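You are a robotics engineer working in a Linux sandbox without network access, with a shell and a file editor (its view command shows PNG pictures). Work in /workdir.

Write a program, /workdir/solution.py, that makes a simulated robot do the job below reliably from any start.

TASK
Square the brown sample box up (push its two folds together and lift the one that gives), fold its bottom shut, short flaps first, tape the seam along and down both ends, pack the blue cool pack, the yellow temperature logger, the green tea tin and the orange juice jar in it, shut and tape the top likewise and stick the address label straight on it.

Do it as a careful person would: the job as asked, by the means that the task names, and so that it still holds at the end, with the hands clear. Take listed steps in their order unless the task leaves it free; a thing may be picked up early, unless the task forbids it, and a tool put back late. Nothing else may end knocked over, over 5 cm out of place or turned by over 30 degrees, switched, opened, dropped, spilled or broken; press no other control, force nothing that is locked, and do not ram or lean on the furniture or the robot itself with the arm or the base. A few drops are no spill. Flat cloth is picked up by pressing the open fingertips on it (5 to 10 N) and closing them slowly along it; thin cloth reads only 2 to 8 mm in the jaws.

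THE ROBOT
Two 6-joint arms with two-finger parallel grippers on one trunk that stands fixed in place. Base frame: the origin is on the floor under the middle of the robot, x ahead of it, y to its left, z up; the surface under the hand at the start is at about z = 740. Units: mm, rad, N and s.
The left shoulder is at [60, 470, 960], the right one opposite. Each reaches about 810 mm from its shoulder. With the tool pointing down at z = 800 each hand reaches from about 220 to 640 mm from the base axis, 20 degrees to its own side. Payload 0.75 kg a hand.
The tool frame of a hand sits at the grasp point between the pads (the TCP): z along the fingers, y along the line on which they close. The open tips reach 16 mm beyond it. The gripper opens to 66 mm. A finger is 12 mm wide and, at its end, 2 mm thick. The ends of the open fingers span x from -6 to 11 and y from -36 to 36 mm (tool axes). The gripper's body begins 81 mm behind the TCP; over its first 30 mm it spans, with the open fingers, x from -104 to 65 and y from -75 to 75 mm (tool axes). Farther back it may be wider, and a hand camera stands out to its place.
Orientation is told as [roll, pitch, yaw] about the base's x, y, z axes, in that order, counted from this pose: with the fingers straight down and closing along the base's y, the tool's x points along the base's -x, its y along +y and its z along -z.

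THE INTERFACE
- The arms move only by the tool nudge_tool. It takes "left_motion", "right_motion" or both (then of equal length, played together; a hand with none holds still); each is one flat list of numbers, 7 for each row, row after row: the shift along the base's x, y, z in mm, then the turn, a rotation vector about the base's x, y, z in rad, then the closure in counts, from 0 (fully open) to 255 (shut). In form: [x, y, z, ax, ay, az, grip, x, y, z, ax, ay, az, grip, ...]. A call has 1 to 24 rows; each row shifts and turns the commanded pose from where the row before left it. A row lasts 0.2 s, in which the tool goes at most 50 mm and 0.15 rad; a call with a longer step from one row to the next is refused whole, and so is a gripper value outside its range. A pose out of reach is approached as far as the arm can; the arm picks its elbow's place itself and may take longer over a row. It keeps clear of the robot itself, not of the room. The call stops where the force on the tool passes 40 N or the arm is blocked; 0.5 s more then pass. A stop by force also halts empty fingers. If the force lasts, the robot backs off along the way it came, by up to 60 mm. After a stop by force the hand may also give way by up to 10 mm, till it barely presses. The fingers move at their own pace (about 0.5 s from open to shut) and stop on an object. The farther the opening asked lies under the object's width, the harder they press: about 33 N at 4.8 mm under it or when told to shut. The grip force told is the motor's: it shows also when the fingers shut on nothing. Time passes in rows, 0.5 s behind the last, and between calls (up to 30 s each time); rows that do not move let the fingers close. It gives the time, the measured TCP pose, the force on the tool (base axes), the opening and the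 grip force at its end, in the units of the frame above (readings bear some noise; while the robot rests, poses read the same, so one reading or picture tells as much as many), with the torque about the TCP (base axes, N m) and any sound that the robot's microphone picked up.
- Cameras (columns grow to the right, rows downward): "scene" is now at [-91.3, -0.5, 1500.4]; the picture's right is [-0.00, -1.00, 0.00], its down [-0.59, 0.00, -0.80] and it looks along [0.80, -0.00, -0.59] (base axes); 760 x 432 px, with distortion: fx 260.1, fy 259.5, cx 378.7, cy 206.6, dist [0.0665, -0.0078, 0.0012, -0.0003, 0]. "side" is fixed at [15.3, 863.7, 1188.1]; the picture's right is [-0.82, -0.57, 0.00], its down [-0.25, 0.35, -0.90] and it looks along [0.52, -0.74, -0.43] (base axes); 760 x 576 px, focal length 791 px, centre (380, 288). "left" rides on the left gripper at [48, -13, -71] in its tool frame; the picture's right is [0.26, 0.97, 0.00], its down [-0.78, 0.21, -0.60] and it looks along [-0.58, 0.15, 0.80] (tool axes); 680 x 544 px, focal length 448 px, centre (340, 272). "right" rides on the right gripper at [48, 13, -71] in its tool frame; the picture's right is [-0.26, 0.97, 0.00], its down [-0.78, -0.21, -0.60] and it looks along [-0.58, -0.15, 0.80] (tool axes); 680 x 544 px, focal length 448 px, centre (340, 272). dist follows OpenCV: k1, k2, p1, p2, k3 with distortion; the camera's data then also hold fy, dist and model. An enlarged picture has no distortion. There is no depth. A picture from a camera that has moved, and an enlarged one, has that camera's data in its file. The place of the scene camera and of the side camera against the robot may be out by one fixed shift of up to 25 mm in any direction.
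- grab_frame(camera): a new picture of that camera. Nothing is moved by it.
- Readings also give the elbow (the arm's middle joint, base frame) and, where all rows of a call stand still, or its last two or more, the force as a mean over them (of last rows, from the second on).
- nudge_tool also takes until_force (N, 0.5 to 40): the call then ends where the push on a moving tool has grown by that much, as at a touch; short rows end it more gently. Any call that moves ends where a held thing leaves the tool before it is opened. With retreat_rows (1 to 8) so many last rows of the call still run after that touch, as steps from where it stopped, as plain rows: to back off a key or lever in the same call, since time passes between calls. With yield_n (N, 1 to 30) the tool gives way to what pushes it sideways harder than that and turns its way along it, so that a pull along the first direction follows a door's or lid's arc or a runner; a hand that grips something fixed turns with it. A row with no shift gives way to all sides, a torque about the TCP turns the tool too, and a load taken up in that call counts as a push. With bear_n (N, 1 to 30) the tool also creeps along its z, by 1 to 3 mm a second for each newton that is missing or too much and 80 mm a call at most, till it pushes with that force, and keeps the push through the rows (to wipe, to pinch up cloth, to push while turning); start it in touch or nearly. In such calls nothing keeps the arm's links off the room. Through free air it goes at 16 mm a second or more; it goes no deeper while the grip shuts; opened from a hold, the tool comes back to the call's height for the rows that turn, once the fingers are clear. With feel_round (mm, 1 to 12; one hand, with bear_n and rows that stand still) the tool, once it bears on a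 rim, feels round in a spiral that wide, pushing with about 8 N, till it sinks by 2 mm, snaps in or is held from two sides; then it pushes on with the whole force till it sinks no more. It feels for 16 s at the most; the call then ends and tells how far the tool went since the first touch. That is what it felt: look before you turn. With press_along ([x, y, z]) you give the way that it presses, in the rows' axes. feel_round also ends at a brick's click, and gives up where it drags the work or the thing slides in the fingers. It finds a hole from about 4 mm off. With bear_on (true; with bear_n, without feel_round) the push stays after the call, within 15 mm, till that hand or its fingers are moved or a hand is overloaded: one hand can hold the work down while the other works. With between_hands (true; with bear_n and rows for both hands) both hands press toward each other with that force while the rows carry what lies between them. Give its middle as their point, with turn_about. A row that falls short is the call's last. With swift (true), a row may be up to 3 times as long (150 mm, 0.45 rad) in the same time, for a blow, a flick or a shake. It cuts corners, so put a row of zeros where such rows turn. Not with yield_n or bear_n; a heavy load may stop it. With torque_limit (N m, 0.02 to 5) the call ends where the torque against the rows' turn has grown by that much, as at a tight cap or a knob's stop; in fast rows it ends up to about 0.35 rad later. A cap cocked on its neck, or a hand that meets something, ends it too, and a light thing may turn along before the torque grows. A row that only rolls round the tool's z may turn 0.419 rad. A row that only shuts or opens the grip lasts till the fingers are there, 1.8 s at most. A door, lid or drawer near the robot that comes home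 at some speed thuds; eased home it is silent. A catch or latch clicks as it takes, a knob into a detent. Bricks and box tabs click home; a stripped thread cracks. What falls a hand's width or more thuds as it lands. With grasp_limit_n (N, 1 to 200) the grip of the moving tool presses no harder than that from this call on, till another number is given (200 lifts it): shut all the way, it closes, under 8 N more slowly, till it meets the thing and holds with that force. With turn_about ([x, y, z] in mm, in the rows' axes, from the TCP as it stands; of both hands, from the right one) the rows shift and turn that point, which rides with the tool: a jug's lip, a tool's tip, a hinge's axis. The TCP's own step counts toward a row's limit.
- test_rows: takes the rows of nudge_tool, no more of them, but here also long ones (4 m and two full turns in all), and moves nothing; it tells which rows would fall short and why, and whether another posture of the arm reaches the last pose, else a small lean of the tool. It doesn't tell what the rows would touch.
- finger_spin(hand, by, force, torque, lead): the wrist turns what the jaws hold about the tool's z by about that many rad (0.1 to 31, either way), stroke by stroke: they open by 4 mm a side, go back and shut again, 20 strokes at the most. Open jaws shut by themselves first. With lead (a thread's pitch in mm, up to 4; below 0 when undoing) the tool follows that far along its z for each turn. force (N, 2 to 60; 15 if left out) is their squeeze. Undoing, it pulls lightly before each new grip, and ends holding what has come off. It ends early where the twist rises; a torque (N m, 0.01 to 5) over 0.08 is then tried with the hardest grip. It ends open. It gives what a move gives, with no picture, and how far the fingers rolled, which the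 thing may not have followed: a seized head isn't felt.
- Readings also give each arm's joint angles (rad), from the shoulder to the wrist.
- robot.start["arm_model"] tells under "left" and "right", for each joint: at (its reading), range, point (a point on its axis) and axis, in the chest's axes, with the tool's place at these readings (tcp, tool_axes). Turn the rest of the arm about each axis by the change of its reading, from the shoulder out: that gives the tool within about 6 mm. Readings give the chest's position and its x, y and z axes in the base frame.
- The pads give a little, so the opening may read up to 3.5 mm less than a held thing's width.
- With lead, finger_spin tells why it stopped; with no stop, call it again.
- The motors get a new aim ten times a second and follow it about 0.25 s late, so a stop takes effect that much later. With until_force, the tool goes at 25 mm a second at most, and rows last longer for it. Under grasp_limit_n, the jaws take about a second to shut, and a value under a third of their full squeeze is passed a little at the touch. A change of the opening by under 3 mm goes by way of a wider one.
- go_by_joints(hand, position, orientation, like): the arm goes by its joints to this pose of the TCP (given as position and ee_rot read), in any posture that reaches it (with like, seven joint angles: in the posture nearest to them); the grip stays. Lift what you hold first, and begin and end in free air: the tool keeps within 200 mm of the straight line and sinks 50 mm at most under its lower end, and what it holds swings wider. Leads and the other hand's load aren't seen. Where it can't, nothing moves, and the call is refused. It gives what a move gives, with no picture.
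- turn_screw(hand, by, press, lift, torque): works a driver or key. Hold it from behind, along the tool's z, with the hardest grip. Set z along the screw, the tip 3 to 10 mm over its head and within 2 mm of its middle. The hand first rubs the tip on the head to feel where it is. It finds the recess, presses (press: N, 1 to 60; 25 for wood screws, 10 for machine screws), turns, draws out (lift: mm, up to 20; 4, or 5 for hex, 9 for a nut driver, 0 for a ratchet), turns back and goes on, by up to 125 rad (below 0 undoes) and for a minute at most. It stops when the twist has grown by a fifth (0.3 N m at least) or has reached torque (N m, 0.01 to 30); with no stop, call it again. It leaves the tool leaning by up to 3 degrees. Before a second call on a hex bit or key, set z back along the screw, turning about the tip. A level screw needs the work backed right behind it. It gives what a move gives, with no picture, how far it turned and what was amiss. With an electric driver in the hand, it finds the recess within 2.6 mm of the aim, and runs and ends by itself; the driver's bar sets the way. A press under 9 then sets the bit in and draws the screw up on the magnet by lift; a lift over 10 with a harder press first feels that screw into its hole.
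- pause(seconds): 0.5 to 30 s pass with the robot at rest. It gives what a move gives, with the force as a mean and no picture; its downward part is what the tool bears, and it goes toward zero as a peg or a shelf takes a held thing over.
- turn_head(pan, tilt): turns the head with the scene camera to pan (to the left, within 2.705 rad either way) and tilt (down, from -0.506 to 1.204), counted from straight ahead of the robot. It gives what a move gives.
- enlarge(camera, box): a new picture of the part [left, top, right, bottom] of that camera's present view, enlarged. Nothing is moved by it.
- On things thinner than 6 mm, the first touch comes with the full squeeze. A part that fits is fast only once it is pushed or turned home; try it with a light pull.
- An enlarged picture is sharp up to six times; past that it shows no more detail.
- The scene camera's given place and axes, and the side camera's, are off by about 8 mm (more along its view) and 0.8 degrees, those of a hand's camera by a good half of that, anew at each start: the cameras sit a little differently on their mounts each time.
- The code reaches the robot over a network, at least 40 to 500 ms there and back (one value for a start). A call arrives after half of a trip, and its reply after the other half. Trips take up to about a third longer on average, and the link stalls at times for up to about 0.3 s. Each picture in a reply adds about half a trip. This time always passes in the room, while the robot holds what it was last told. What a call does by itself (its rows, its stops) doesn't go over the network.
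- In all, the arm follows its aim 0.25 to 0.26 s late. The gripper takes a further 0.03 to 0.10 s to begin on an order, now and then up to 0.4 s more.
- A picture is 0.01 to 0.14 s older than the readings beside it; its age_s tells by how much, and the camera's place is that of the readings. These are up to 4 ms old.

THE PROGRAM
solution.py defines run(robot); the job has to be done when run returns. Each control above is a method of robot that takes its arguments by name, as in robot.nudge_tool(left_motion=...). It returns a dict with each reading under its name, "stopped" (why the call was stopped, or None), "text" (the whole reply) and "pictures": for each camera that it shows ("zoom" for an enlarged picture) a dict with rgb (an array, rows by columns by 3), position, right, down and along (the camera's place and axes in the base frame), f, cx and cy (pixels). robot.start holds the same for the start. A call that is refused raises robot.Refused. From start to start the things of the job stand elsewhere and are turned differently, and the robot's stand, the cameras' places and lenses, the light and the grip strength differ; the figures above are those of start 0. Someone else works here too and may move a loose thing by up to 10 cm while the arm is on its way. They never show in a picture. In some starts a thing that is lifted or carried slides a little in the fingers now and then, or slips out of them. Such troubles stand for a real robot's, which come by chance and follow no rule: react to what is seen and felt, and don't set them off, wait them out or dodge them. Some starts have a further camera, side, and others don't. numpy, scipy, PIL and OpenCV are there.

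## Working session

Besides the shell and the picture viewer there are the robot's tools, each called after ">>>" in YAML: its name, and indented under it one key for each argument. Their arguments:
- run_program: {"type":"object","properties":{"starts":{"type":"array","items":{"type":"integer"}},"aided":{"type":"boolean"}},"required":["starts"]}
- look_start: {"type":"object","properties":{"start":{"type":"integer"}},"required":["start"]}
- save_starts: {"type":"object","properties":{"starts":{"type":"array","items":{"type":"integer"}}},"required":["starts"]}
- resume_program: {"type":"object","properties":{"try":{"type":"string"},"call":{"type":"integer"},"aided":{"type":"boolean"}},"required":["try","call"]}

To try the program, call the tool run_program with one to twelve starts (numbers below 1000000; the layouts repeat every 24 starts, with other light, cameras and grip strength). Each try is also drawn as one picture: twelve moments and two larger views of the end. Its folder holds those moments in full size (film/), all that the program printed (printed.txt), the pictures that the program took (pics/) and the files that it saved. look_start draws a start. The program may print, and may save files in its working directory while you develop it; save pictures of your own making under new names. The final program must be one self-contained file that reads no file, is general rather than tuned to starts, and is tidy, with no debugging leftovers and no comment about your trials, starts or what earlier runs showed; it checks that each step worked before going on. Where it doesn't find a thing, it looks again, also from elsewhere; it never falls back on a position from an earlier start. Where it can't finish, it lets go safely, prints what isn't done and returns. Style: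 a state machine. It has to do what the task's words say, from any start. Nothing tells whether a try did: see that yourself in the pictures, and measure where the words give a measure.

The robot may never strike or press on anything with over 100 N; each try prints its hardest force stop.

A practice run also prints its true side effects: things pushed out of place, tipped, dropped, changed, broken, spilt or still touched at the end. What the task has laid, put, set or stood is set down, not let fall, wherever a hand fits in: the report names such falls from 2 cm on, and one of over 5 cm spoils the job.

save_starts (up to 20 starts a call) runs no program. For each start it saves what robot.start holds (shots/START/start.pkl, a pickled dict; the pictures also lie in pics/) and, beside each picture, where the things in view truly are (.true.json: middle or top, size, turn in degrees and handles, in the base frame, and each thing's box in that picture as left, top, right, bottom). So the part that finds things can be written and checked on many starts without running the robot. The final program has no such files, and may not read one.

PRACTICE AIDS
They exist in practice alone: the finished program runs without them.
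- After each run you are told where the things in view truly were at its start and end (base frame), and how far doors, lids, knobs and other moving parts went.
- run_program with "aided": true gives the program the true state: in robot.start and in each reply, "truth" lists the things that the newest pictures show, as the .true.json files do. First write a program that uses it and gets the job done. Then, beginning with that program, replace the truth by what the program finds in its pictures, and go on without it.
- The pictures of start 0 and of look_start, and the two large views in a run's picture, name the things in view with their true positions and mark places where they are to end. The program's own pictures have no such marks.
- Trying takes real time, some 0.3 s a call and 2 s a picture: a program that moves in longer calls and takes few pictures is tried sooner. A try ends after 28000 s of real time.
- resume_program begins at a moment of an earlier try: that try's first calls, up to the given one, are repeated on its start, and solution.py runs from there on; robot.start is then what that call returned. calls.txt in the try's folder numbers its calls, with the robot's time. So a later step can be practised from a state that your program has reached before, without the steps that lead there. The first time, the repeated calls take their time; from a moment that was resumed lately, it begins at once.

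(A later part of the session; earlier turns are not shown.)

```bash
cd /workdir && wc -l src/*.py dev/job.py dev/tail.py
```

```text
  124 src/10_geometry.py
  380 src/20_arm.py
  164 src/30_vision.py
  144 src/40_calibrate.py
  226 src/50_things.py
  118 src/55_paths.py
  595 src/60_job.py
   59 dev/job.py
   76 dev/tail.py
 1886 total
```

```bash
cd /workdir && sed -n 1,420p src/60_job.py
```

```text
# ---------------------------------------------------------------- looking, taking and carrying

class Bench:
    """What is known of the things on the table, and the handling that several steps of the job share."""

    def __init__(self, robot):
        self.rig = Rig(robot)
        self.left, self.right = self.arms = self.rig.arms
        self.box, self.gun, self.label, self.goods = Box(), tape_gun(), Label(), goods()
        self.loose = [*self.goods, self.gun, self.label]
        self.held = None
        self.table_edge = 0.0       # the table reaches at least as near as this

    def neighbours(self, but=None):
        return [block for thing in self.loose if thing is not but and thing.frame is not None for block in thing.blocks()]

    def clearance(self, poses, but=None):
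        """How far a hand at these poses stays from the loose things."""
        centres = np.vstack([place(T, HAND_BALLS[:, :3]) for T in poses])
        radii = np.tile(HAND_BALLS[:, 3], len(poses))
        return min(((block.distance(centres) - radii).min() for block in self.neighbours(but)), default=100.0)

    def masked(self, view, thing):
        """Marks where the other things are in a picture, so that they are not taken for this one."""
        mask = np.zeros(view.rgb.shape[:2], np.uint8)
        for other in (self.box, self.gun, self.goods[-1]):
            if other is not thing and other in (self.box, *self.loose) and other.frame is not None:
                for part in other.parts(other.shape):
                    points = place(inverse(view.pose) @ other.frame, part)
                    if points[:, 2].min() > 20:
                        paint(mask, view.pixels(points), 1)
        view.shaded = cv2.dilate(mask, np.ones((5, 5), np.uint8)) > 0
        return view

    def close_up(self, points, margin=35):
        return self.rig.head_view(np.vstack([points + margin * way for way in (X, Y, -X, -Y)]))

    def search_views(self):
        """Pictures of the table: from the head, again with the hands out of the way, then from the hands."""
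        yield table_view(self.rig)
        self.hands_away()
        yield table_view(self.rig)
        for arm in self.arms:
            for x, y in ((330, 330), (290, 580), (440, 470), (380, 170)):
                self.swing({arm: shift(x, arm.sign * y, 1060) @ DOWN})
                yield self.rig.hand_view(arm)
            self.swing({arm: rest_pose(arm)})

    def see(self, thing, arm=None):
        """Measures a thing afresh, with a hand's camera or the head's; gives how far off it was thought to be."""
        before = None if thing.frame is None else thing.points()
        if before is not None:
            view = self.masked(self.rig.hand_view(arm) if arm else self.close_up(before), thing)
            if self.accept(thing, thing.track(view)):
                return np.linalg.norm(thing.points() - before, axis=1).mean()
        for view in self.search_views():
            if self.accept(thing, thing.spot(self.masked(view, thing))):
                self.accept(thing, thing.track(self.masked(self.close_up(thing.points()), thing)))
                return np.inf
        raise Trouble("I cannot find the " + thing.name)

    @staticmethod
    def accept(thing, fit):
        agreement, frame, shape = fit
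        if agreement > 0.5:
            thing.frame, thing.shape = on_table(*frame[:2, 3], wrap(heading(frame[:, 0]) - 10, thing.period) + 10), shape
        return agreement > 0.5

    def swing(self, goals):
        self.rig.obstacles = [] if self.box.frame is None else self.box.blocks()
        self.rig.swing(goals)

    def hands_away(self):
        self.swing({arm: rest_pose(arm) for arm in self.arms})

    def approach(self, path_for, arms=None):
        """Brings hands to the starts of their paths, and lays these out anew from where the box then stands."""
        def paths():
            return {arm: path_for(arm.sign) for arm in arms or self.arms}

        for _ in range(3):
            self.swing(paths())
            if self.see(self.box) < 15:
                return paths()
        raise Trouble("the box does not stay where I saw it")

    def follow(self, paths, first, last=None, **options):
        self.rig.move({arm: path[first:last] for arm, path in paths.items()}, **options)

    def carry(self, course, station):
        """Takes the box by its end walls between both hands, along a course to a station."""
        def path_for(sign):
            holds = course(self.box, sign, station)
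            (first, before), (last, after) = [(B @ shift(0, sign * 22, 0) @ hold, B @ shift(0, sign * 40, 0) @ hold)
                                              for B, hold in (holds[0], holds[-1])]
            return [raised(before, 60), first, *(B @ hold for B, hold in holds), last, raised(after, 60)]

        def inward(i):
            line = unit(place(paths[self.right][i], TIP) - place(paths[self.left][i], TIP))
            return {arm: arm.sign * 8.5 * line for arm in self.arms}

        self.left.opening = self.right.opening = 24
        paths = self.approach(path_for)
        self.follow(paths, 1, 2, free=True)
        self.rig.settle(*self.arms, within=2.5)
        self.follow(paths, 2, 3, speed=40)
        self.rig.press(inward(2))
        for i in range(3, len(paths[self.left]) - 2):
            if np.linalg.norm(place(self.left.now, TIP) - place(self.right.now, TIP)) < 2 * END - 20:
                raise Trouble("the box is not between my hands")
            self.left.push, self.right.push = inward(i).values()
            self.follow(paths, i, i + 1, speed=80, rest=0)
        self.rig.press({arm: np.zeros(3) for arm in self.arms})
        self.box.frame = station
        self.follow(paths, -2, speed=70)

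    def pick(self, arm, thing, seats, grips, width, opening, way_up=straight_up, then=()):
        """Grips a thing on the table. Of the ways it may be seated in the grips, the handiest is taken."""
        def path(frame, seat, grip):
            T = frame @ seat @ grip
            return [raised(T @ shift(20, 0, -70), 30), T @ shift(0, 0, -40), T, *way_up(T), *(later @ grip for later in then)]

        def handiest(frame):
            rated = []
            for seat, grip in itertools.product(seats, grips):
                poses = path(frame, seat, grip)
                ease = arm.ease(poses)[0]
                wants = min(300 * (ease - 0.05), 0) + min(self.clearance(poses[1:3], thing) - 8, 0)
                rated.append((wants + ease - 100 * (1 - seat[2, 2]), seat, grip))
            return max(rated, key=lambda option: option[0])

        self.see(thing)
        for _ in range(4):
            for _ in range(2):
                if thing in self.goods[:2] and handiest(thing.frame)[0] < -9:
                    self.draw_aside(arm, thing, lambda frame: handiest(frame)[0])
            _, seat, grip = handiest(thing.frame)
            arm.opening, frame = opening, thing.frame
            self.swing({arm: path(frame, seat, grip)})
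            if self.see(thing, arm) < 12:
                break
        else:
            raise Trouble("the %s does not stay where I saw it" % thing.name)
        frame = thing.frame @ turn(Z, round(heading((inverse(thing.frame) @ frame)[:, 0]) / thing.period) * thing.period)
        _, before, there = path(frame, seat, grip)[:3]
        self.rig.move({arm: before}, free=True)
        self.rig.settle(arm, within=2.5)
        self.rig.move({arm: there}, speed=60)
        self.rig.jaws({arm: 0}, 5)
        if abs(arm.width - width) > 5:
            self.rig.jaws({arm: opening})
            raise Trouble("I did not get hold of the " + thing.name)
        self.held = Hold(arm, thing, inverse(frame @ seat) @ arm.now, [there, *way_up(there)], width)
        self.loose.remove(thing)

    def draw_aside(self, arm, thing, merit):
        """Slides a flat thing that is hard to get at to a better place, with the fingertips on top of it."""
        def room_round(way):
            return min(block.distance(thing.points() + way).min() for block in self.neighbours(thing) + self.box.blocks())

        ways = [length * vec(cos(angle), sin(angle), 0) for length in (45, 90) for angle in range(0, 360, 30)]
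        ways = [way for way in ways if min(room_round(way / 2), room_round(way)) > min(room_round(0) - 2, 12)
                and (thing.points() + way)[:, 0].min() > self.table_edge]
        if not ways:
            return
        way = max(ways, key=lambda way: merit(pose(way) @ thing.frame) - np.linalg.norm(way) / 100)
        top = vec(*thing.frame[:2, 3], thing.points()[:, 2].max() + 3)
        outward = unit((top - arm.shoulder) * (1, 1, 0))
        T = tips(pose(top), (0, 0, 0), outward - Z, np.cross(Z, outward))
        arm.opening = 22
        self.swing({arm: [raised(T, 90), T, pose(way) @ T]})
        self.rig.move({arm: T}, speed=70)
        self.rig.press({arm: -4 * Z})
        self.rig.move({arm: pose(way) @ T}, speed=40)
        arm.push = np.zeros(3)
        self.rig.move({arm: raised(arm.goal, 90)})
        thing.frame = pose(way) @ thing.frame
        self.see(thing)

    def lift(self, weight):
        hold = self.held
        balls = [(*place(inverse(hold.grip), part.mean(0)), np.ptp(part, axis=0).max() / 2) for part in hold.thing.solids]
        hold.arm.load, hold.arm.load_balls = (weight, np.mean(balls, axis=0)[:3]), np.array(balls)
        self.rig.move({hold.arm: hold.way[1:]}, speed=80, rate=25)
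        hold.check()

    def see_held(self):
        """Measures how the held thing sits in the fingers, in which it may have slid or swivelled."""
        hold, arm = self.held, self.held.arm
        hold.check()
        guesses = [arm.now @ turn(Y, swivel) @ inverse(hold.grip) for swivel in (0, -20, 20)]
        views = [self.close_up(place(guesses[0], np.vstack(hold.thing.solids)))]
        if hold.thing is self.gun:
            freedom = (4, 1, 2, 0, 10, 0)
        else:
            freedom, views = IN_HAND, views + [self.rig.hand_view(arm)]
        fits = [hold.thing.fit(views, guess, freedom) for guess in guesses]
        agreement, frame, _ = max(fits, key=lambda fit: fit[0] + 0.1 * (fit is fits[0]))
        if agreement > 0.4:
            hold.grip = inverse(frame) @ arm.now

    def set_down(self, T):
        """Lowers the hand with the held thing to this pose, and lets the thing go."""
        hold, arm = self.held, self.held.arm
        self.rig.move({arm: raised(T, -1.5)}, speed=50, rate=25)
        hold.check()
        self.unload()
        self.rig.jaws({arm: min(arm.width + 14, OPENING)})
        self.rig.move({arm: T @ shift(0, 0, -35)}, speed=60)

    def unload(self):
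        arm, self.held = self.held.arm, None
        arm.load, arm.load_balls, arm.push_point = (0.0, np.zeros(3)), np.zeros((0, 4)), TIP

    def put_back(self):
        """Takes the held thing back the way it came."""
        hold = self.held
        self.swing({hold.arm: hold.way[::-1]})
        self.rig.move({hold.arm: hold.way[:0:-1]}, speed=80, rate=25)
        self.set_down(hold.way[0])
        self.loose.append(hold.thing)
        self.rig.move({hold.arm: raised(hold.way[0] @ shift(0, 0, -70), 30)})

    def station(self, yaw):
        """A place for the upright box that both hands reach and that has room round it."""
        def merit(at):
            free = min((block.distance(vec(*at, TABLE + 10)) for block in self.neighbours()), default=300)
            return min(free, 185) + min(at[0] - self.table_edge - SIDE, 0) - 0.3 * np.linalg.norm(at - best)

        packing = self.box.stage == "top" and self.goods[-1] in self.loose
        best = vec(366, 40) if packing else vec(376, 10)
        return on_table(*max(itertools.product(range(356, 397, 10), range(-50, 51, 10)), key=merit), yaw)

    def bring_box(self, yaw, slack=22):
        """Sees to it that the upright box stands at its station, turned so far."""
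        for _ in range(4):
            self.see(self.box)
            station = self.station(yaw)
            off = inverse(station) @ self.box.frame
            if np.linalg.norm(off[:3, 3]) < slack and abs(heading(off[:, 0])) < 5:
                return
            self.carry(shifting, station)
        raise Trouble("I cannot bring the box to its place")


class Hold:
    """A thing in a hand: the tool's pose in the thing's frame, and the hand's way up from where it took the thing."""

    def __init__(self, arm, thing, grip, way, width):
        self.arm, self.thing, self.grip, self.way, self.width = arm, thing, grip, way, width

    def check(self):
        if self.arm.width < self.width - 8:
            raise Trouble("the %s slipped out of my fingers" % self.thing.name)


# ---------------------------------------------------------------- the job

PACKING = (                     # place across the box, height over its floor, yaw; grip height and lean; width, weight
    (-5, 0, 90, 21, 20, 54, 1.4), (-5, 24, 90, 20, 20, 40, 0.6), (57, 0, 165, 26, 30, 54, 0.8), (-62, 0, 0, 33, 24, 44, 1.2))
TAPING_COURSE = ((-175, 40, 100), (-160, -52, 120), (-110, 12, 100), (0, 12, 80), (100, 12, 38), (140, -60, 30))


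class Job(Bench):
    """The state machine: each state is a method that gives the name of the next."""

    def __init__(self, robot):
        super().__init__(robot)
        self.state = "survey"
        self.site = None            # where the box is to lie once it is square

    def survey(self):
        self.hands_away()
        self.rig.face_table()
        flat = spot_flat_box(table_view(self.rig))
        if flat is None:
            raise Trouble("I cannot find the flat box")
        self.box.frame = calibrate(self.rig, flat) @ shift(0, WIDTH / 2, 0)
        view = table_view(self.rig)
        for thing in self.loose[::-1]:
            if not self.accept(thing, thing.spot(self.masked(view, thing))):
                self.see(thing)
        self.table_edge = min(self.box.points()[:, 0].min() + 15, *(thing.points()[:, 0].min() for thing in self.loose))
        return "make_room"

    def squaring_merit(self, frame):
        """How well both hands get at the flat box if it lies in this frame."""
        box = Box()
        box.frame, box.shape = frame @ shift(0, -SLIDE, 0), vec(86, 0, 0, 0, 0)
        merits = [2 * (19 - abs(heading(frame[:, 0])))]
        for arm in self.arms:
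            poses = [on_fold(frame, arm.sign, 2, 5), on_fold(frame, arm.sign, 42), on_fold(box.frame, arm.sign, 90)]
            poses += [raised(poses[0], 100), raised(box.centre @ shift(0, arm.sign * 40, 0) @ on_end(arm.sign, 0, 90, 28), 80)]
            poses += [on_fold(box.frame, -1, angle) for angle in (108, 132) if arm is self.right]
            merits += [self.clearance(poses) - 3, poses[0][0, 3] - self.table_edge - 60,
                       min(590 - np.linalg.norm(place(T, -HAND * Z) - arm.shoulder) for T in poses)]
        return np.minimum(merits, 0).sum()

    def make_room(self):
        """Slides the flat box to where there is room for the fingers beside its folds."""
        def room_round(frame):
            return min(block.distance(place(frame, outline)).min() for block in self.neighbours())

        self.see(self.box)
        start, outline = self.box.frame, flat_box_edges(False).points[::3] - WIDTH / 2 * Y
        middle, yaw = place(start, (0, -WIDTH / 2, 0)), heading(start[:, 0])
        least, best = min(room_round(start) - 2, 5), (self.squaring_merit(start) + 3, None)
        for x, y, angle in itertools.product(range(-120, 61, 20), range(-50, 51, 10), (0, -yaw / 3, -yaw * 2 / 3, -6, 6)):
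            effort, frame = 0.03 * np.hypot(x, y) + 0.1 * abs(angle), shift(x, y, 0) @ turn(Z, angle, middle) @ start
            if -effort > best[0] and place(frame, outline)[:, 0].min() > min(190, self.table_edge - 20) and min(map(room_round, between(start, frame, 3))) > least:
                best = max(best, (self.squaring_merit(frame) - effort, frame), key=lambda pair: pair[0])
        if best[1] is not None:
            self.left.opening = self.right.opening = 50
            paths = self.approach(lambda sign: [on_flat_box(self.box.frame, sign, 100), on_flat_box(self.box.frame, sign),
                                                on_flat_box(best[1], sign), on_flat_box(best[1], sign, 100)])
            self.follow(paths, 1, 2, speed=80)
            self.rig.press({arm: -4 * Z for arm in self.arms})
            self.follow(paths, 2, 3, speed=50, rate=15)
            self.rig.press({arm: np.zeros(3) for arm in self.arms})
            self.follow(paths, 3)
            self.box.frame = best[1]
            self.see(self.box)
        self.site = self.box.frame @ shift(0, -SLIDE, 0)
        return "square_up"

    def open_corners(self, angle, force, down, speed, over=0.0, slide=0.0):
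        """Lifts the right fold till the corners stand at this angle, while both hands push the folds together."""
        box, along = self.box, self.box.frame[:3, 1]
        self.left.push = -force * along - down * Z
        self.right.push = force * along - min(angle / 10, 3) * Z
        count = int(abs(angle - box.shape[0]) / 3) + 1
        stops = [(box.frame @ shift(0, -way, 0), corner) for way, corner in np.linspace((0, box.shape[0]), (slide, angle), count + 1)[1:]]
        self.rig.move({arm: [raised(on_fold(frame, arm.sign, corner), over * (arm is self.right)) for frame, corner in stops]
                       for arm in self.arms}, speed=speed)
        box.frame, box.shape[0] = stops[-1]

    def take_folds(self, over=0.0):
        """Sets the fingertips against both folds of the lying box, the right one so much higher."""
        box = self.box
        back = 5 + box.shape[0] / 6
        paths = self.approach(lambda sign: [raised(on_fold(box.frame, sign, box.shape[0], back), height) for height in (100, 14, 0)])
        self.follow(paths, 1, 2, speed=70, free=True)
        self.rig.settle(*self.arms, within=2.5)
        self.left.push = -3 * Z
        self.rig.move({arm: raised(path[2], over * (arm is self.right)) for arm, path in paths.items()}, speed=30)
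        box.frame = box.frame @ shift(0, back, 0)
        self.rig.move({self.right: raised(on_fold(box.frame, -1, box.shape[0], -2), over)}, speed=30)
        return paths

    def open_flat_box(self):
        """Squeezes the flat box and lifts its right fold, till that gives."""
        def span():
            return np.linalg.norm(place(left.now, TIP) - place(right.now, (4, -33, 8)))

        box, left, right = self.box, self.left, self.right
        for over in (0, 0, 8, 0, 6, 0, 10, 0):        # pushing level with the fold loosens a box that stays flat
            paths = self.take_folds(over)
            self.rig.press({left: -19 * box.frame[:3, 1] - 4 * Z, right: 20 * box.frame[:3, 1] - 1.5 * Z})
            flat = span()
            self.open_corners(12, 20, 4, 15, over)
            self.open_corners(30, 12, 2, 25, over)
            if span() < flat - 4 and not over:
                return
            self.open_corners(2, 3, 2, 40, over)
            left.push = right.push = np.zeros(3)
            self.rig.move({arm: path[::-1] for arm, path in paths.items()}, speed=70)
        raise Trouble("the box stays flat")

    def square_up(self):
        box, rig, left, right = self.box, self.rig, self.left, self.right
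        left.opening = right.opening = OPENING
        if box.shape[0] < 20:
            box.shape[0] = 2
            self.open_flat_box()
        else:
            self.take_folds()
        box.play[0] = 20
        self.open_corners(max(45, box.shape[0]), 4, 0, 50)
        self.open_corners(95, 2.5, 0, 50, slide=max(place(inverse(self.site), box.frame[:3, 3])[1], 0))
        right.push = -3 * Z
        rig.move({right: raised(right.goal, -5)}, rest=2)
        left.push = np.zeros(3)
        rig.move({left: [pose(box.frame[:3, 1:3] @ way) @ left.goal for way in ((25, 25), (100, 100), (180, 160))]}, speed=80)
        rig.move({right: [on_fold(box.frame, -1, angle) for angle in range(104, 137, 4)]}, speed=60)
        rig.call("pause", seconds=6.5)              # held past square, the creases take a set
        right.push = np.zeros(3)
        rig.move({right: [on_right_wall(box.frame, angle) for angle in range(130, 75, -3)]}, speed=45)
        rig.move({right: [raised(on_right_wall(box.frame @ shift(0, -25, 0), 76), height) for height in (10, 70)]})
        box.shape[0] = 88
        self.see(box)
        if box.shape[0] < 73:
            raise Trouble("the box sprang back to %.0f degrees" % box.shape[0])
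        return "stand_up"

    def stand_up(self):
        self.carry(standing_up, self.station(0))
        self.box.stage, self.box.shape, self.box.play = "bottom", vec(88, 0, 0, 0, 0), vec(10, 0, 0, 0, 0)
        self.see(self.box)
        return "fold_short_flaps"

    def fold_short_flaps(self):
        """Folds them far past level, so that they lie level once they have sprung back."""
        box = self.box
        self.bring_box(0, 40)
        self.left.opening = self.right.opening = 20
        paths = self.approach(lambda sign: [raised(on_short_flap(box.centre, sign, -35), 50)]
                              + [on_short_flap(box.centre, sign, angle) for angle in range(-20, 171, 10)])
        self.follow(paths, 1, 2, free=True)
        self.follow(paths, 2, speed=70)
        self.rig.move({arm: path[:11:-1] + [raised(path[10], 100)] for arm, path in paths.items()})
        box.shape[3:] = 88
        return "fold_long_flaps"

    def fold_long_flaps(self):
        box = self.box
        self.bring_box(TAPING_YAW)
        self.left.opening = self.right.opening = 0
        angles = np.linspace(box.shape[1:3].min() - 18, 90, 14)
        paths = self.approach(lambda sign: [raised(on_long_flap(box.centre, sign, angles[0] - 20), 60)]
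                              + [on_long_flap(box.centre, sign, angle) for angle in angles])
```

```bash
cd /workdir && sed -n 420,600p src/60_job.py; cat src/55_paths.py
```

```text
                              + [on_long_flap(box.centre, sign, angle) for angle in angles])
        self.follow(paths, 1, 2, free=True)
        self.follow(paths, 2, speed=60)
        self.rig.press({arm: -7 * Z for arm in self.arms})
        self.left.push = self.right.push = np.zeros(3)
        self.rig.move({arm: path[:7:-1] + [raised(path[6], 70)] for arm, path in paths.items()}, speed=70)
        box.shape[1:3], box.play[1:3] = 47, 20
        return "hold_shut"

    def hold_shut(self):
        box, left = self.box, self.left
        left.opening = OPENING
        self.swing({self.right: rest_pose(self.right)})
        paths = self.approach(lambda sign: [astride_seam(box.top, height) for height in (110, 80, 4)], [left])
        self.follow(paths, 1, 2, free=True)
        self.rig.settle(left)
        self.follow(paths, 2, speed=50)
        self.rig.press({left: -14 * Z})
        box.shape[:], box.play[:] = 90, 0
        self.see(box)
        return "take_gun"

    def take_gun(self):
        course = [gun_at(self.box.top, *stop) for stop in TAPING_COURSE]
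        seats = [turn(X, lean, GUN_GRIP[:3, 3]) for lean in range(0, 19, 2)]
        self.pick(self.right, self.gun, seats, [GUN_GRIP], 22, 50, on_edge, course)
        self.lift(4.3)
        self.right.load_balls = np.vstack([self.right.load_balls, (*place(inverse(self.held.grip), ROLLER - 15 * X), 35)])
        return "tape"

    def roller(self):
        """Where the gun's roller is: along the seam and over it."""
        return place(inverse(self.box.top) @ self.right.now @ inverse(self.held.grip), ROLLER)[::2]

    def roll(self, *stops, push=(0, 0), **options):
        """Leads the roller through stops (along the seam, over it, the handle's slope), pushing along and up."""
        self.right.push = self.box.top[:3, ::2] @ push
        self.rig.move({self.right: [gun_at(self.box.top, *stop) @ self.held.grip for stop in stops]}, **options)
        self.held.check()

    def steer(self, along, height, slope):
        """Brings the roller, with the tape dragging on it, just to this place; gives where it had to aim."""
        stop = vec(along, height, slope)
        for _ in range(5):
            self.roll(stop, speed=40)
            miss = (along, height) - self.roller()
            if abs(miss[0]) < 4 and abs(miss[1]) < 2.5:
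                break
            stop[:2] += 0.9 * miss
        return stop

    def tape(self):
        box, rig, left, right = self.box, self.rig, self.left, self.right
        self.swing({right: [gun_at(box.top, *stop) @ self.held.grip for stop in TAPING_COURSE]})
        self.see_held()
        right.push_point = place(inverse(self.held.grip), ROLLER)
        self.roll((-160, -52, 120), free=True)
        rig.settle(right)
        self.roll((-OFF_END, -52, 120), speed=40)
        rig.press({right: 7.5 * box.top[:3, 0]})
        self.roll((-OFF_END, 0, 115), push=(7.5, 0), speed=35)
        self.roll((-OFF_END, 20, 105), (-114, 20, 100), speed=40)
        self.roll((-112, 12, 100), push=(0, -5), speed=30)
        self.roll((-15, 12, 85), push=(1, -5), speed=50)
        left.push = np.zeros(3)
        rig.move({left: [raised(left.goal, 40), shift(0, 80, 110) @ left.goal]}, speed=80)
        self.swing({left: [beside_seam(box.top, height) for height in (50, 0)]})
        rig.move({left: beside_seam(box.top, 4)}, speed=50)
        rig.press({left: -12 * Z})
        self.roll((40, 12, 65), (100, 12, 38), push=(0, -5), speed=50)
        level = self.roller()[1] - 10                # the box's top, as the roller feels it
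        self.roll((END - 2, level + 18, 32), push=(0, -5), speed=40)
        self.roll((OFF_END + 6, level + 8, 30), speed=40)
        stop = self.steer(OFF_END + 1, level - 10, 30)
        self.roll(stop - (4, 0, 0), speed=30)
        rig.press({right: -8 * box.top[:3, 0]})
        self.roll(stop - (3, 44, 0), push=(-7.5, 0), speed=30)
        self.roll((OFF_END + 15, -55, 30), (175, -20, 45), (175, 60, 65), (150, 100, 75), speed=70)
        left.push = np.zeros(3)
        rig.move({left: shift(0, 40, 90) @ left.goal})
        return "return_gun"

    def return_gun(self):
        self.put_back()
        return "check_tape"

    def check_tape(self):
        self.hands_away()
        self.see(self.box)
        top = self.box.top
        way = top[:3, :3] @ (146, -130, -130)
        eye = aim(place(top, (-270, 130, 80)), way, np.cross(way, Z))
        self.swing({self.right: max(([eye @ turn(Z, roll) @ inverse(self.right.mount)] for roll in (-90, 90)),
                                    key=lambda path: self.right.ease(path)[0])})
        self.rig.hand_view(self.right)
        return "turn_over" if self.box.stage == "bottom" else "stick_label"

    def turn_over(self):
        self.bring_box(0)
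        self.carry(turning_over, self.station(0))
        self.box.stage, self.box.shape, self.box.play = "top", vec(90, 0, 0, 0, 0), vec(4, 5, 5, 5, 5)
        self.see(self.box)
        return "spread_flaps"

    def spread_flaps(self):
        """Bends the long flaps outward to let the hand in."""
        box = self.box
        self.bring_box(0, 60)
        self.left.opening = self.right.opening = 0
        paths = self.approach(lambda sign: [raised(inside_long_flap(box.centre, sign, 10), 70)]
                              + [inside_long_flap(box.centre, sign, angle) for angle in range(10, -81, -10)])
        self.follow(paths, 1, 2, free=True)
        self.follow(paths, 2, speed=60)
        self.rig.move({arm: path[:2:-1] + path[:1] for arm, path in paths.items()}, speed=90)
        box.shape[1:3], box.play[1:3] = -30, 20
        self.hands_away()
        self.see(box)
        return "pack"

    def pack(self):
        box, left = self.box, self.left
        thing, (across, height, yaw, *how, width, weight) = next(pair for pair in zip(self.goods, PACKING) if pair[0] in self.loose)

        def spot():
            return box.centre @ shift(across, 0, FLOOR + height) @ turn(Z, yaw)

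        if left.ease([raised(spot(), over) @ item_grip(*how) for over in (130, -5)])[0] < 0.1:
            self.bring_box(0, 15)
            self.hands_away()
        self.pick(left, thing, [turn(Z, angle) for angle in range(0, 360, thing.period)], [item_grip(*how)], width, OPENING)
        self.lift(weight)
        self.approach(lambda sign: [shift(0, 70, 195 - height) @ spot() @ self.held.grip, spot() @ self.held.grip], [left])
        self.see_held()
        above = raised(box.centre @ shift(-across / 8, 0, 0) @ inverse(box.centre) @ spot(), 75) @ self.held.grip
        self.rig.move({left: [shift(0, 15, 55) @ above, above]}, free=True)
        self.rig.settle(left)
        self.rig.move({left: raised(spot(), 48) @ self.held.grip}, speed=50)
        self.set_down(spot() @ self.held.grip)
        self.rig.move({left: [shift(0, 15, 100) @ left.goal, shift(0, 70, 180) @ left.goal]})
        self.rig.hand_view(left)
        return "fold_short_flaps" if thing is self.goods[-1] else "pack"

    def stick_label(self):
        box, rig, left, right = self.box, self.rig, self.left, self.right

        def spot():
            return box.centre @ shift(-45, 0, TOP) @ turn(Z, -90)

        def pad(x, y, height):
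            return tips(spot(), (x, y, height), (0, -cos(50), -sin(50)), X)

        self.pick(right, self.label, [np.eye(4)], [label_grip(bearing) for bearing in (45, 60, 75, 90)], 0, 44,
                  then=[raised(spot(), over - LABEL_HEIGHT) for over in (110, 0)])
        grip = shift(0, 0, -LABEL_HEIGHT) @ self.held.grip
        rig.move({right: [self.label.frame @ shift(-back, 0, LABEL_HEIGHT + up) @ grip for back, up in ((15, 15), (30, 130))]}, speed=50)
        left.opening = 50
        self.approach(lambda sign: [pad(20, 60, 120), pad(20, 5, 0)] if sign > 0 else [raised(spot(), over) @ grip for over in (110, 0)])
        rig.move({right: raised(spot(), 90) @ grip}, free=True)
        rig.settle(right)
        rig.move({right: raised(spot(), 4) @ grip}, speed=40)
        rig.move({left: [pad(20, 5, 30), pad(20, 5, 4)]}, speed=70)
        rig.press({left: -10 * Z})
        rig.jaws({right: 10}, 5)
        self.unload()
        rig.move({right: pose(-55 * unit(right.goal[:3, 2] * (1, 1, 0))) @ right.goal}, speed=30)
        rig.move({right: raised(right.goal, 90)})
        self.swing({right: rest_pose(right)})
        for x, y in ((-20, -22), (-20, 22), (20, 22), (20, -22)):
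            left.push = np.zeros(3)
            rig.move({left: [raised(left.goal, 25), pad(x, y, 25), pad(x, y, 4)]}, speed=70)
            rig.press({left: -7 * Z})
        left.push = np.zeros(3)
        rig.move({left: raised(left.goal, 80)})
        self.hands_away()
        self.see(box)
        return "done"
# ---------------------------------------------------------------- where the hands go

SLIDE = 135.0                   # how far the box is slid to the right while it is squared
TAPING_YAW = 58.0
OFF_END = END + 12              # where the middle of the gun's roller is while it rolls on an end wall
GUN_GRIP = aim((2, 0, 31), -Z, -Y)


def tips(frame, at, along, closing, point=TIP):
    """The tool pose that puts a point of the fingertips at a place given in `frame`."""
    return frame @ aim(at, along, closing) @ pose(-point)


def raised(T, height):
    return shift(0, 0, height) @ T


def on_flat_box(frame, sign, height=0.0):
    return tips(frame, (-20, sign * 150 - WIDTH / 2, 11 + height), (sin(15), 0, -cos(15)), Y)


def on_fold(frame, sign, angle, back=0.0):
    """A hand on the lying box when its corners have opened to `angle`.

    The left fingertips stand on the table and lean so that their corners meet the middle of the fold. The right
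    hand has one finger behind its fold and the other just over the box.
    """
    frame = frame @ shift(0, sign * back, 0)
    if sign < 0:
        return on_right_wall(frame, angle, np.interp(angle, (2, 90, 132), (170, 161, 155)), np.interp(angle, (108, 132), (80, 66)))
    steep = min(65, 130 - angle)
    at = (0, LENGTH / 2 + 1, 10 * cos(steep) + np.interp(angle, (30, 45), (0, 4)))
    return tips(frame, at, (0, -cos(steep), -sin(steep)), X, vec(-1.3, 0, 16))


def on_right_wall(frame, angle, out=155.0, steep=66.0):
    off = np.interp(angle, (2, 90), (8, 4))
    at = (0, -LENGTH / 2 - out * cos(angle) - off * sin(angle), 3.7 + out * sin(angle) - off * cos(angle))
    return tips(frame, at, (0, cos(steep), -sin(steep)), Y, vec(4, -33, 16))


def on_end(sign, height, roll, lean):
    """Fingertips on an end wall, in the box's axes. At no roll they stand side by side and a lean points them down."""
    return tips(shift(0, sign * END, height) @ turn(Y, roll), (0, 0, 0), (0, -sign * cos(lean), -sin(lean)), sign * X)


def standing_up(box, sign, station):
    """This and the next two give a list of the box's poses on its way, each with a hand's hold on it."""
    lifted, upright = raised(box.centre, 90), raised(station, HALF_TUBE - 1)
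    poses = [box.centre, lifted, *between(lifted, raised(upright, 40), 3), upright]
    return [(B, on_end(sign, 0, 90, lean)) for B, lean in zip(poses, (28, 28, 20, 12, 4, 4))]


def shifting(box, sign, station):
    lift = 15 if box.stage == "bottom" else 0
    first, last = box.centre, station @ box.middle(box.shape)
    poses = [first, raised(first, lift), *between(raised(first, lift), raised(last, lift), 3), raised(last, -1)]
    return [(B, on_end(1, 25, 220, -65) if sign > 0 else on_end(-1, 22, -54, 54)) for B in poses]


def turning_over(box, sign, station):
    poses = [box.centre] + [raised(station, 178) @ turn(Y, angle) for angle in range(0, -181, -30)]
    poses.append(raised(poses[-1], TOP - 179))
    return [(B, on_end(sign, -15, 180, lean)) for B, lean in zip(poses, (-35, -35, -15, 0, 0, 0, 15, 35, 35))]


def flap_point(hinge, angle, length, off):
    """How far out and up a point beside a flap's outer face lies when the flap is folded in by `angle`."""
    return hinge[0] - length * sin(angle) + off * cos(angle), hinge[1] + length * cos(angle) + off * sin(angle)


def on_short_flap(centre, sign, angle):
    out, up = flap_point(SHORT_HINGE, angle, 70, 3)
    steep = np.interp(angle, (0, 90, 150), (50, 70, 90))
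    return tips(centre, (0, sign * (out - 2), up), (0, -sign * cos(steep), -sin(steep)), -sign * X, vec(-1.3, 0, 16))


def on_long_flap(centre, sign, angle):
    out, up = flap_point(LONG_HINGE, angle, np.interp(angle, (40, 90), (68, 62)), 6)
    return tips(centre @ shift(sign * out, 0, up) @ turn(Z, 25), (0, 0, 0), (-sign * cos(52), 0, -sin(52)), sign * Y)


def inside_long_flap(centre, sign, angle):
    out, up = flap_point(LONG_HINGE, angle, 62, -6)
    return tips(centre, (sign * out, sign * 10, up), (sign * np.interp(-angle, (0, 60), (0, 0.3)), -sign * 0.5, -0.87), sign * X)


def astride_seam(top, height):
    return tips(top, (40, 0, height), (-cos(55), 0, -sin(55)), Y)


def beside_seam(top, height):
    return tips(top, (-10, -68, height), (0, cos(45), -sin(45)), -X)


def gun_at(top, along, height, slope):
    """The gun's frame with its roller over the seam and its handle rising by `slope` from the way it goes."""
    nose = vec(-cos(slope), 0, -sin(slope))
    return top @ pose((along, 0, height), np.column_stack([nose, np.cross(Y, nose), Y])) @ pose(-ROLLER)


def on_edge(T):
    """The way up with the gun: it is rolled on edge at once, because it swivels in the fingers while it hangs flat."""
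    return [raised(turn(Z, yaw, T[:3, 3]) @ T @ turn(X, roll), height)
            for roll, yaw, height in ((12, 0, 16), (36, -4, 70), (68, -22, 150))]


def straight_up(T):
    return [raised(T, 110)]


def item_grip(height, lean):
    return aim((0, 0, height), (-sin(lean), 0, -cos(lean)), -Y)


def label_grip(bearing):
    """A pinch on the label's overhanging corner."""
    return tips(np.eye(4), (-42, -21, LABEL_HEIGHT), (cos(35) * cos(bearing), cos(35) * sin(bearing), -sin(35)), Z)
```

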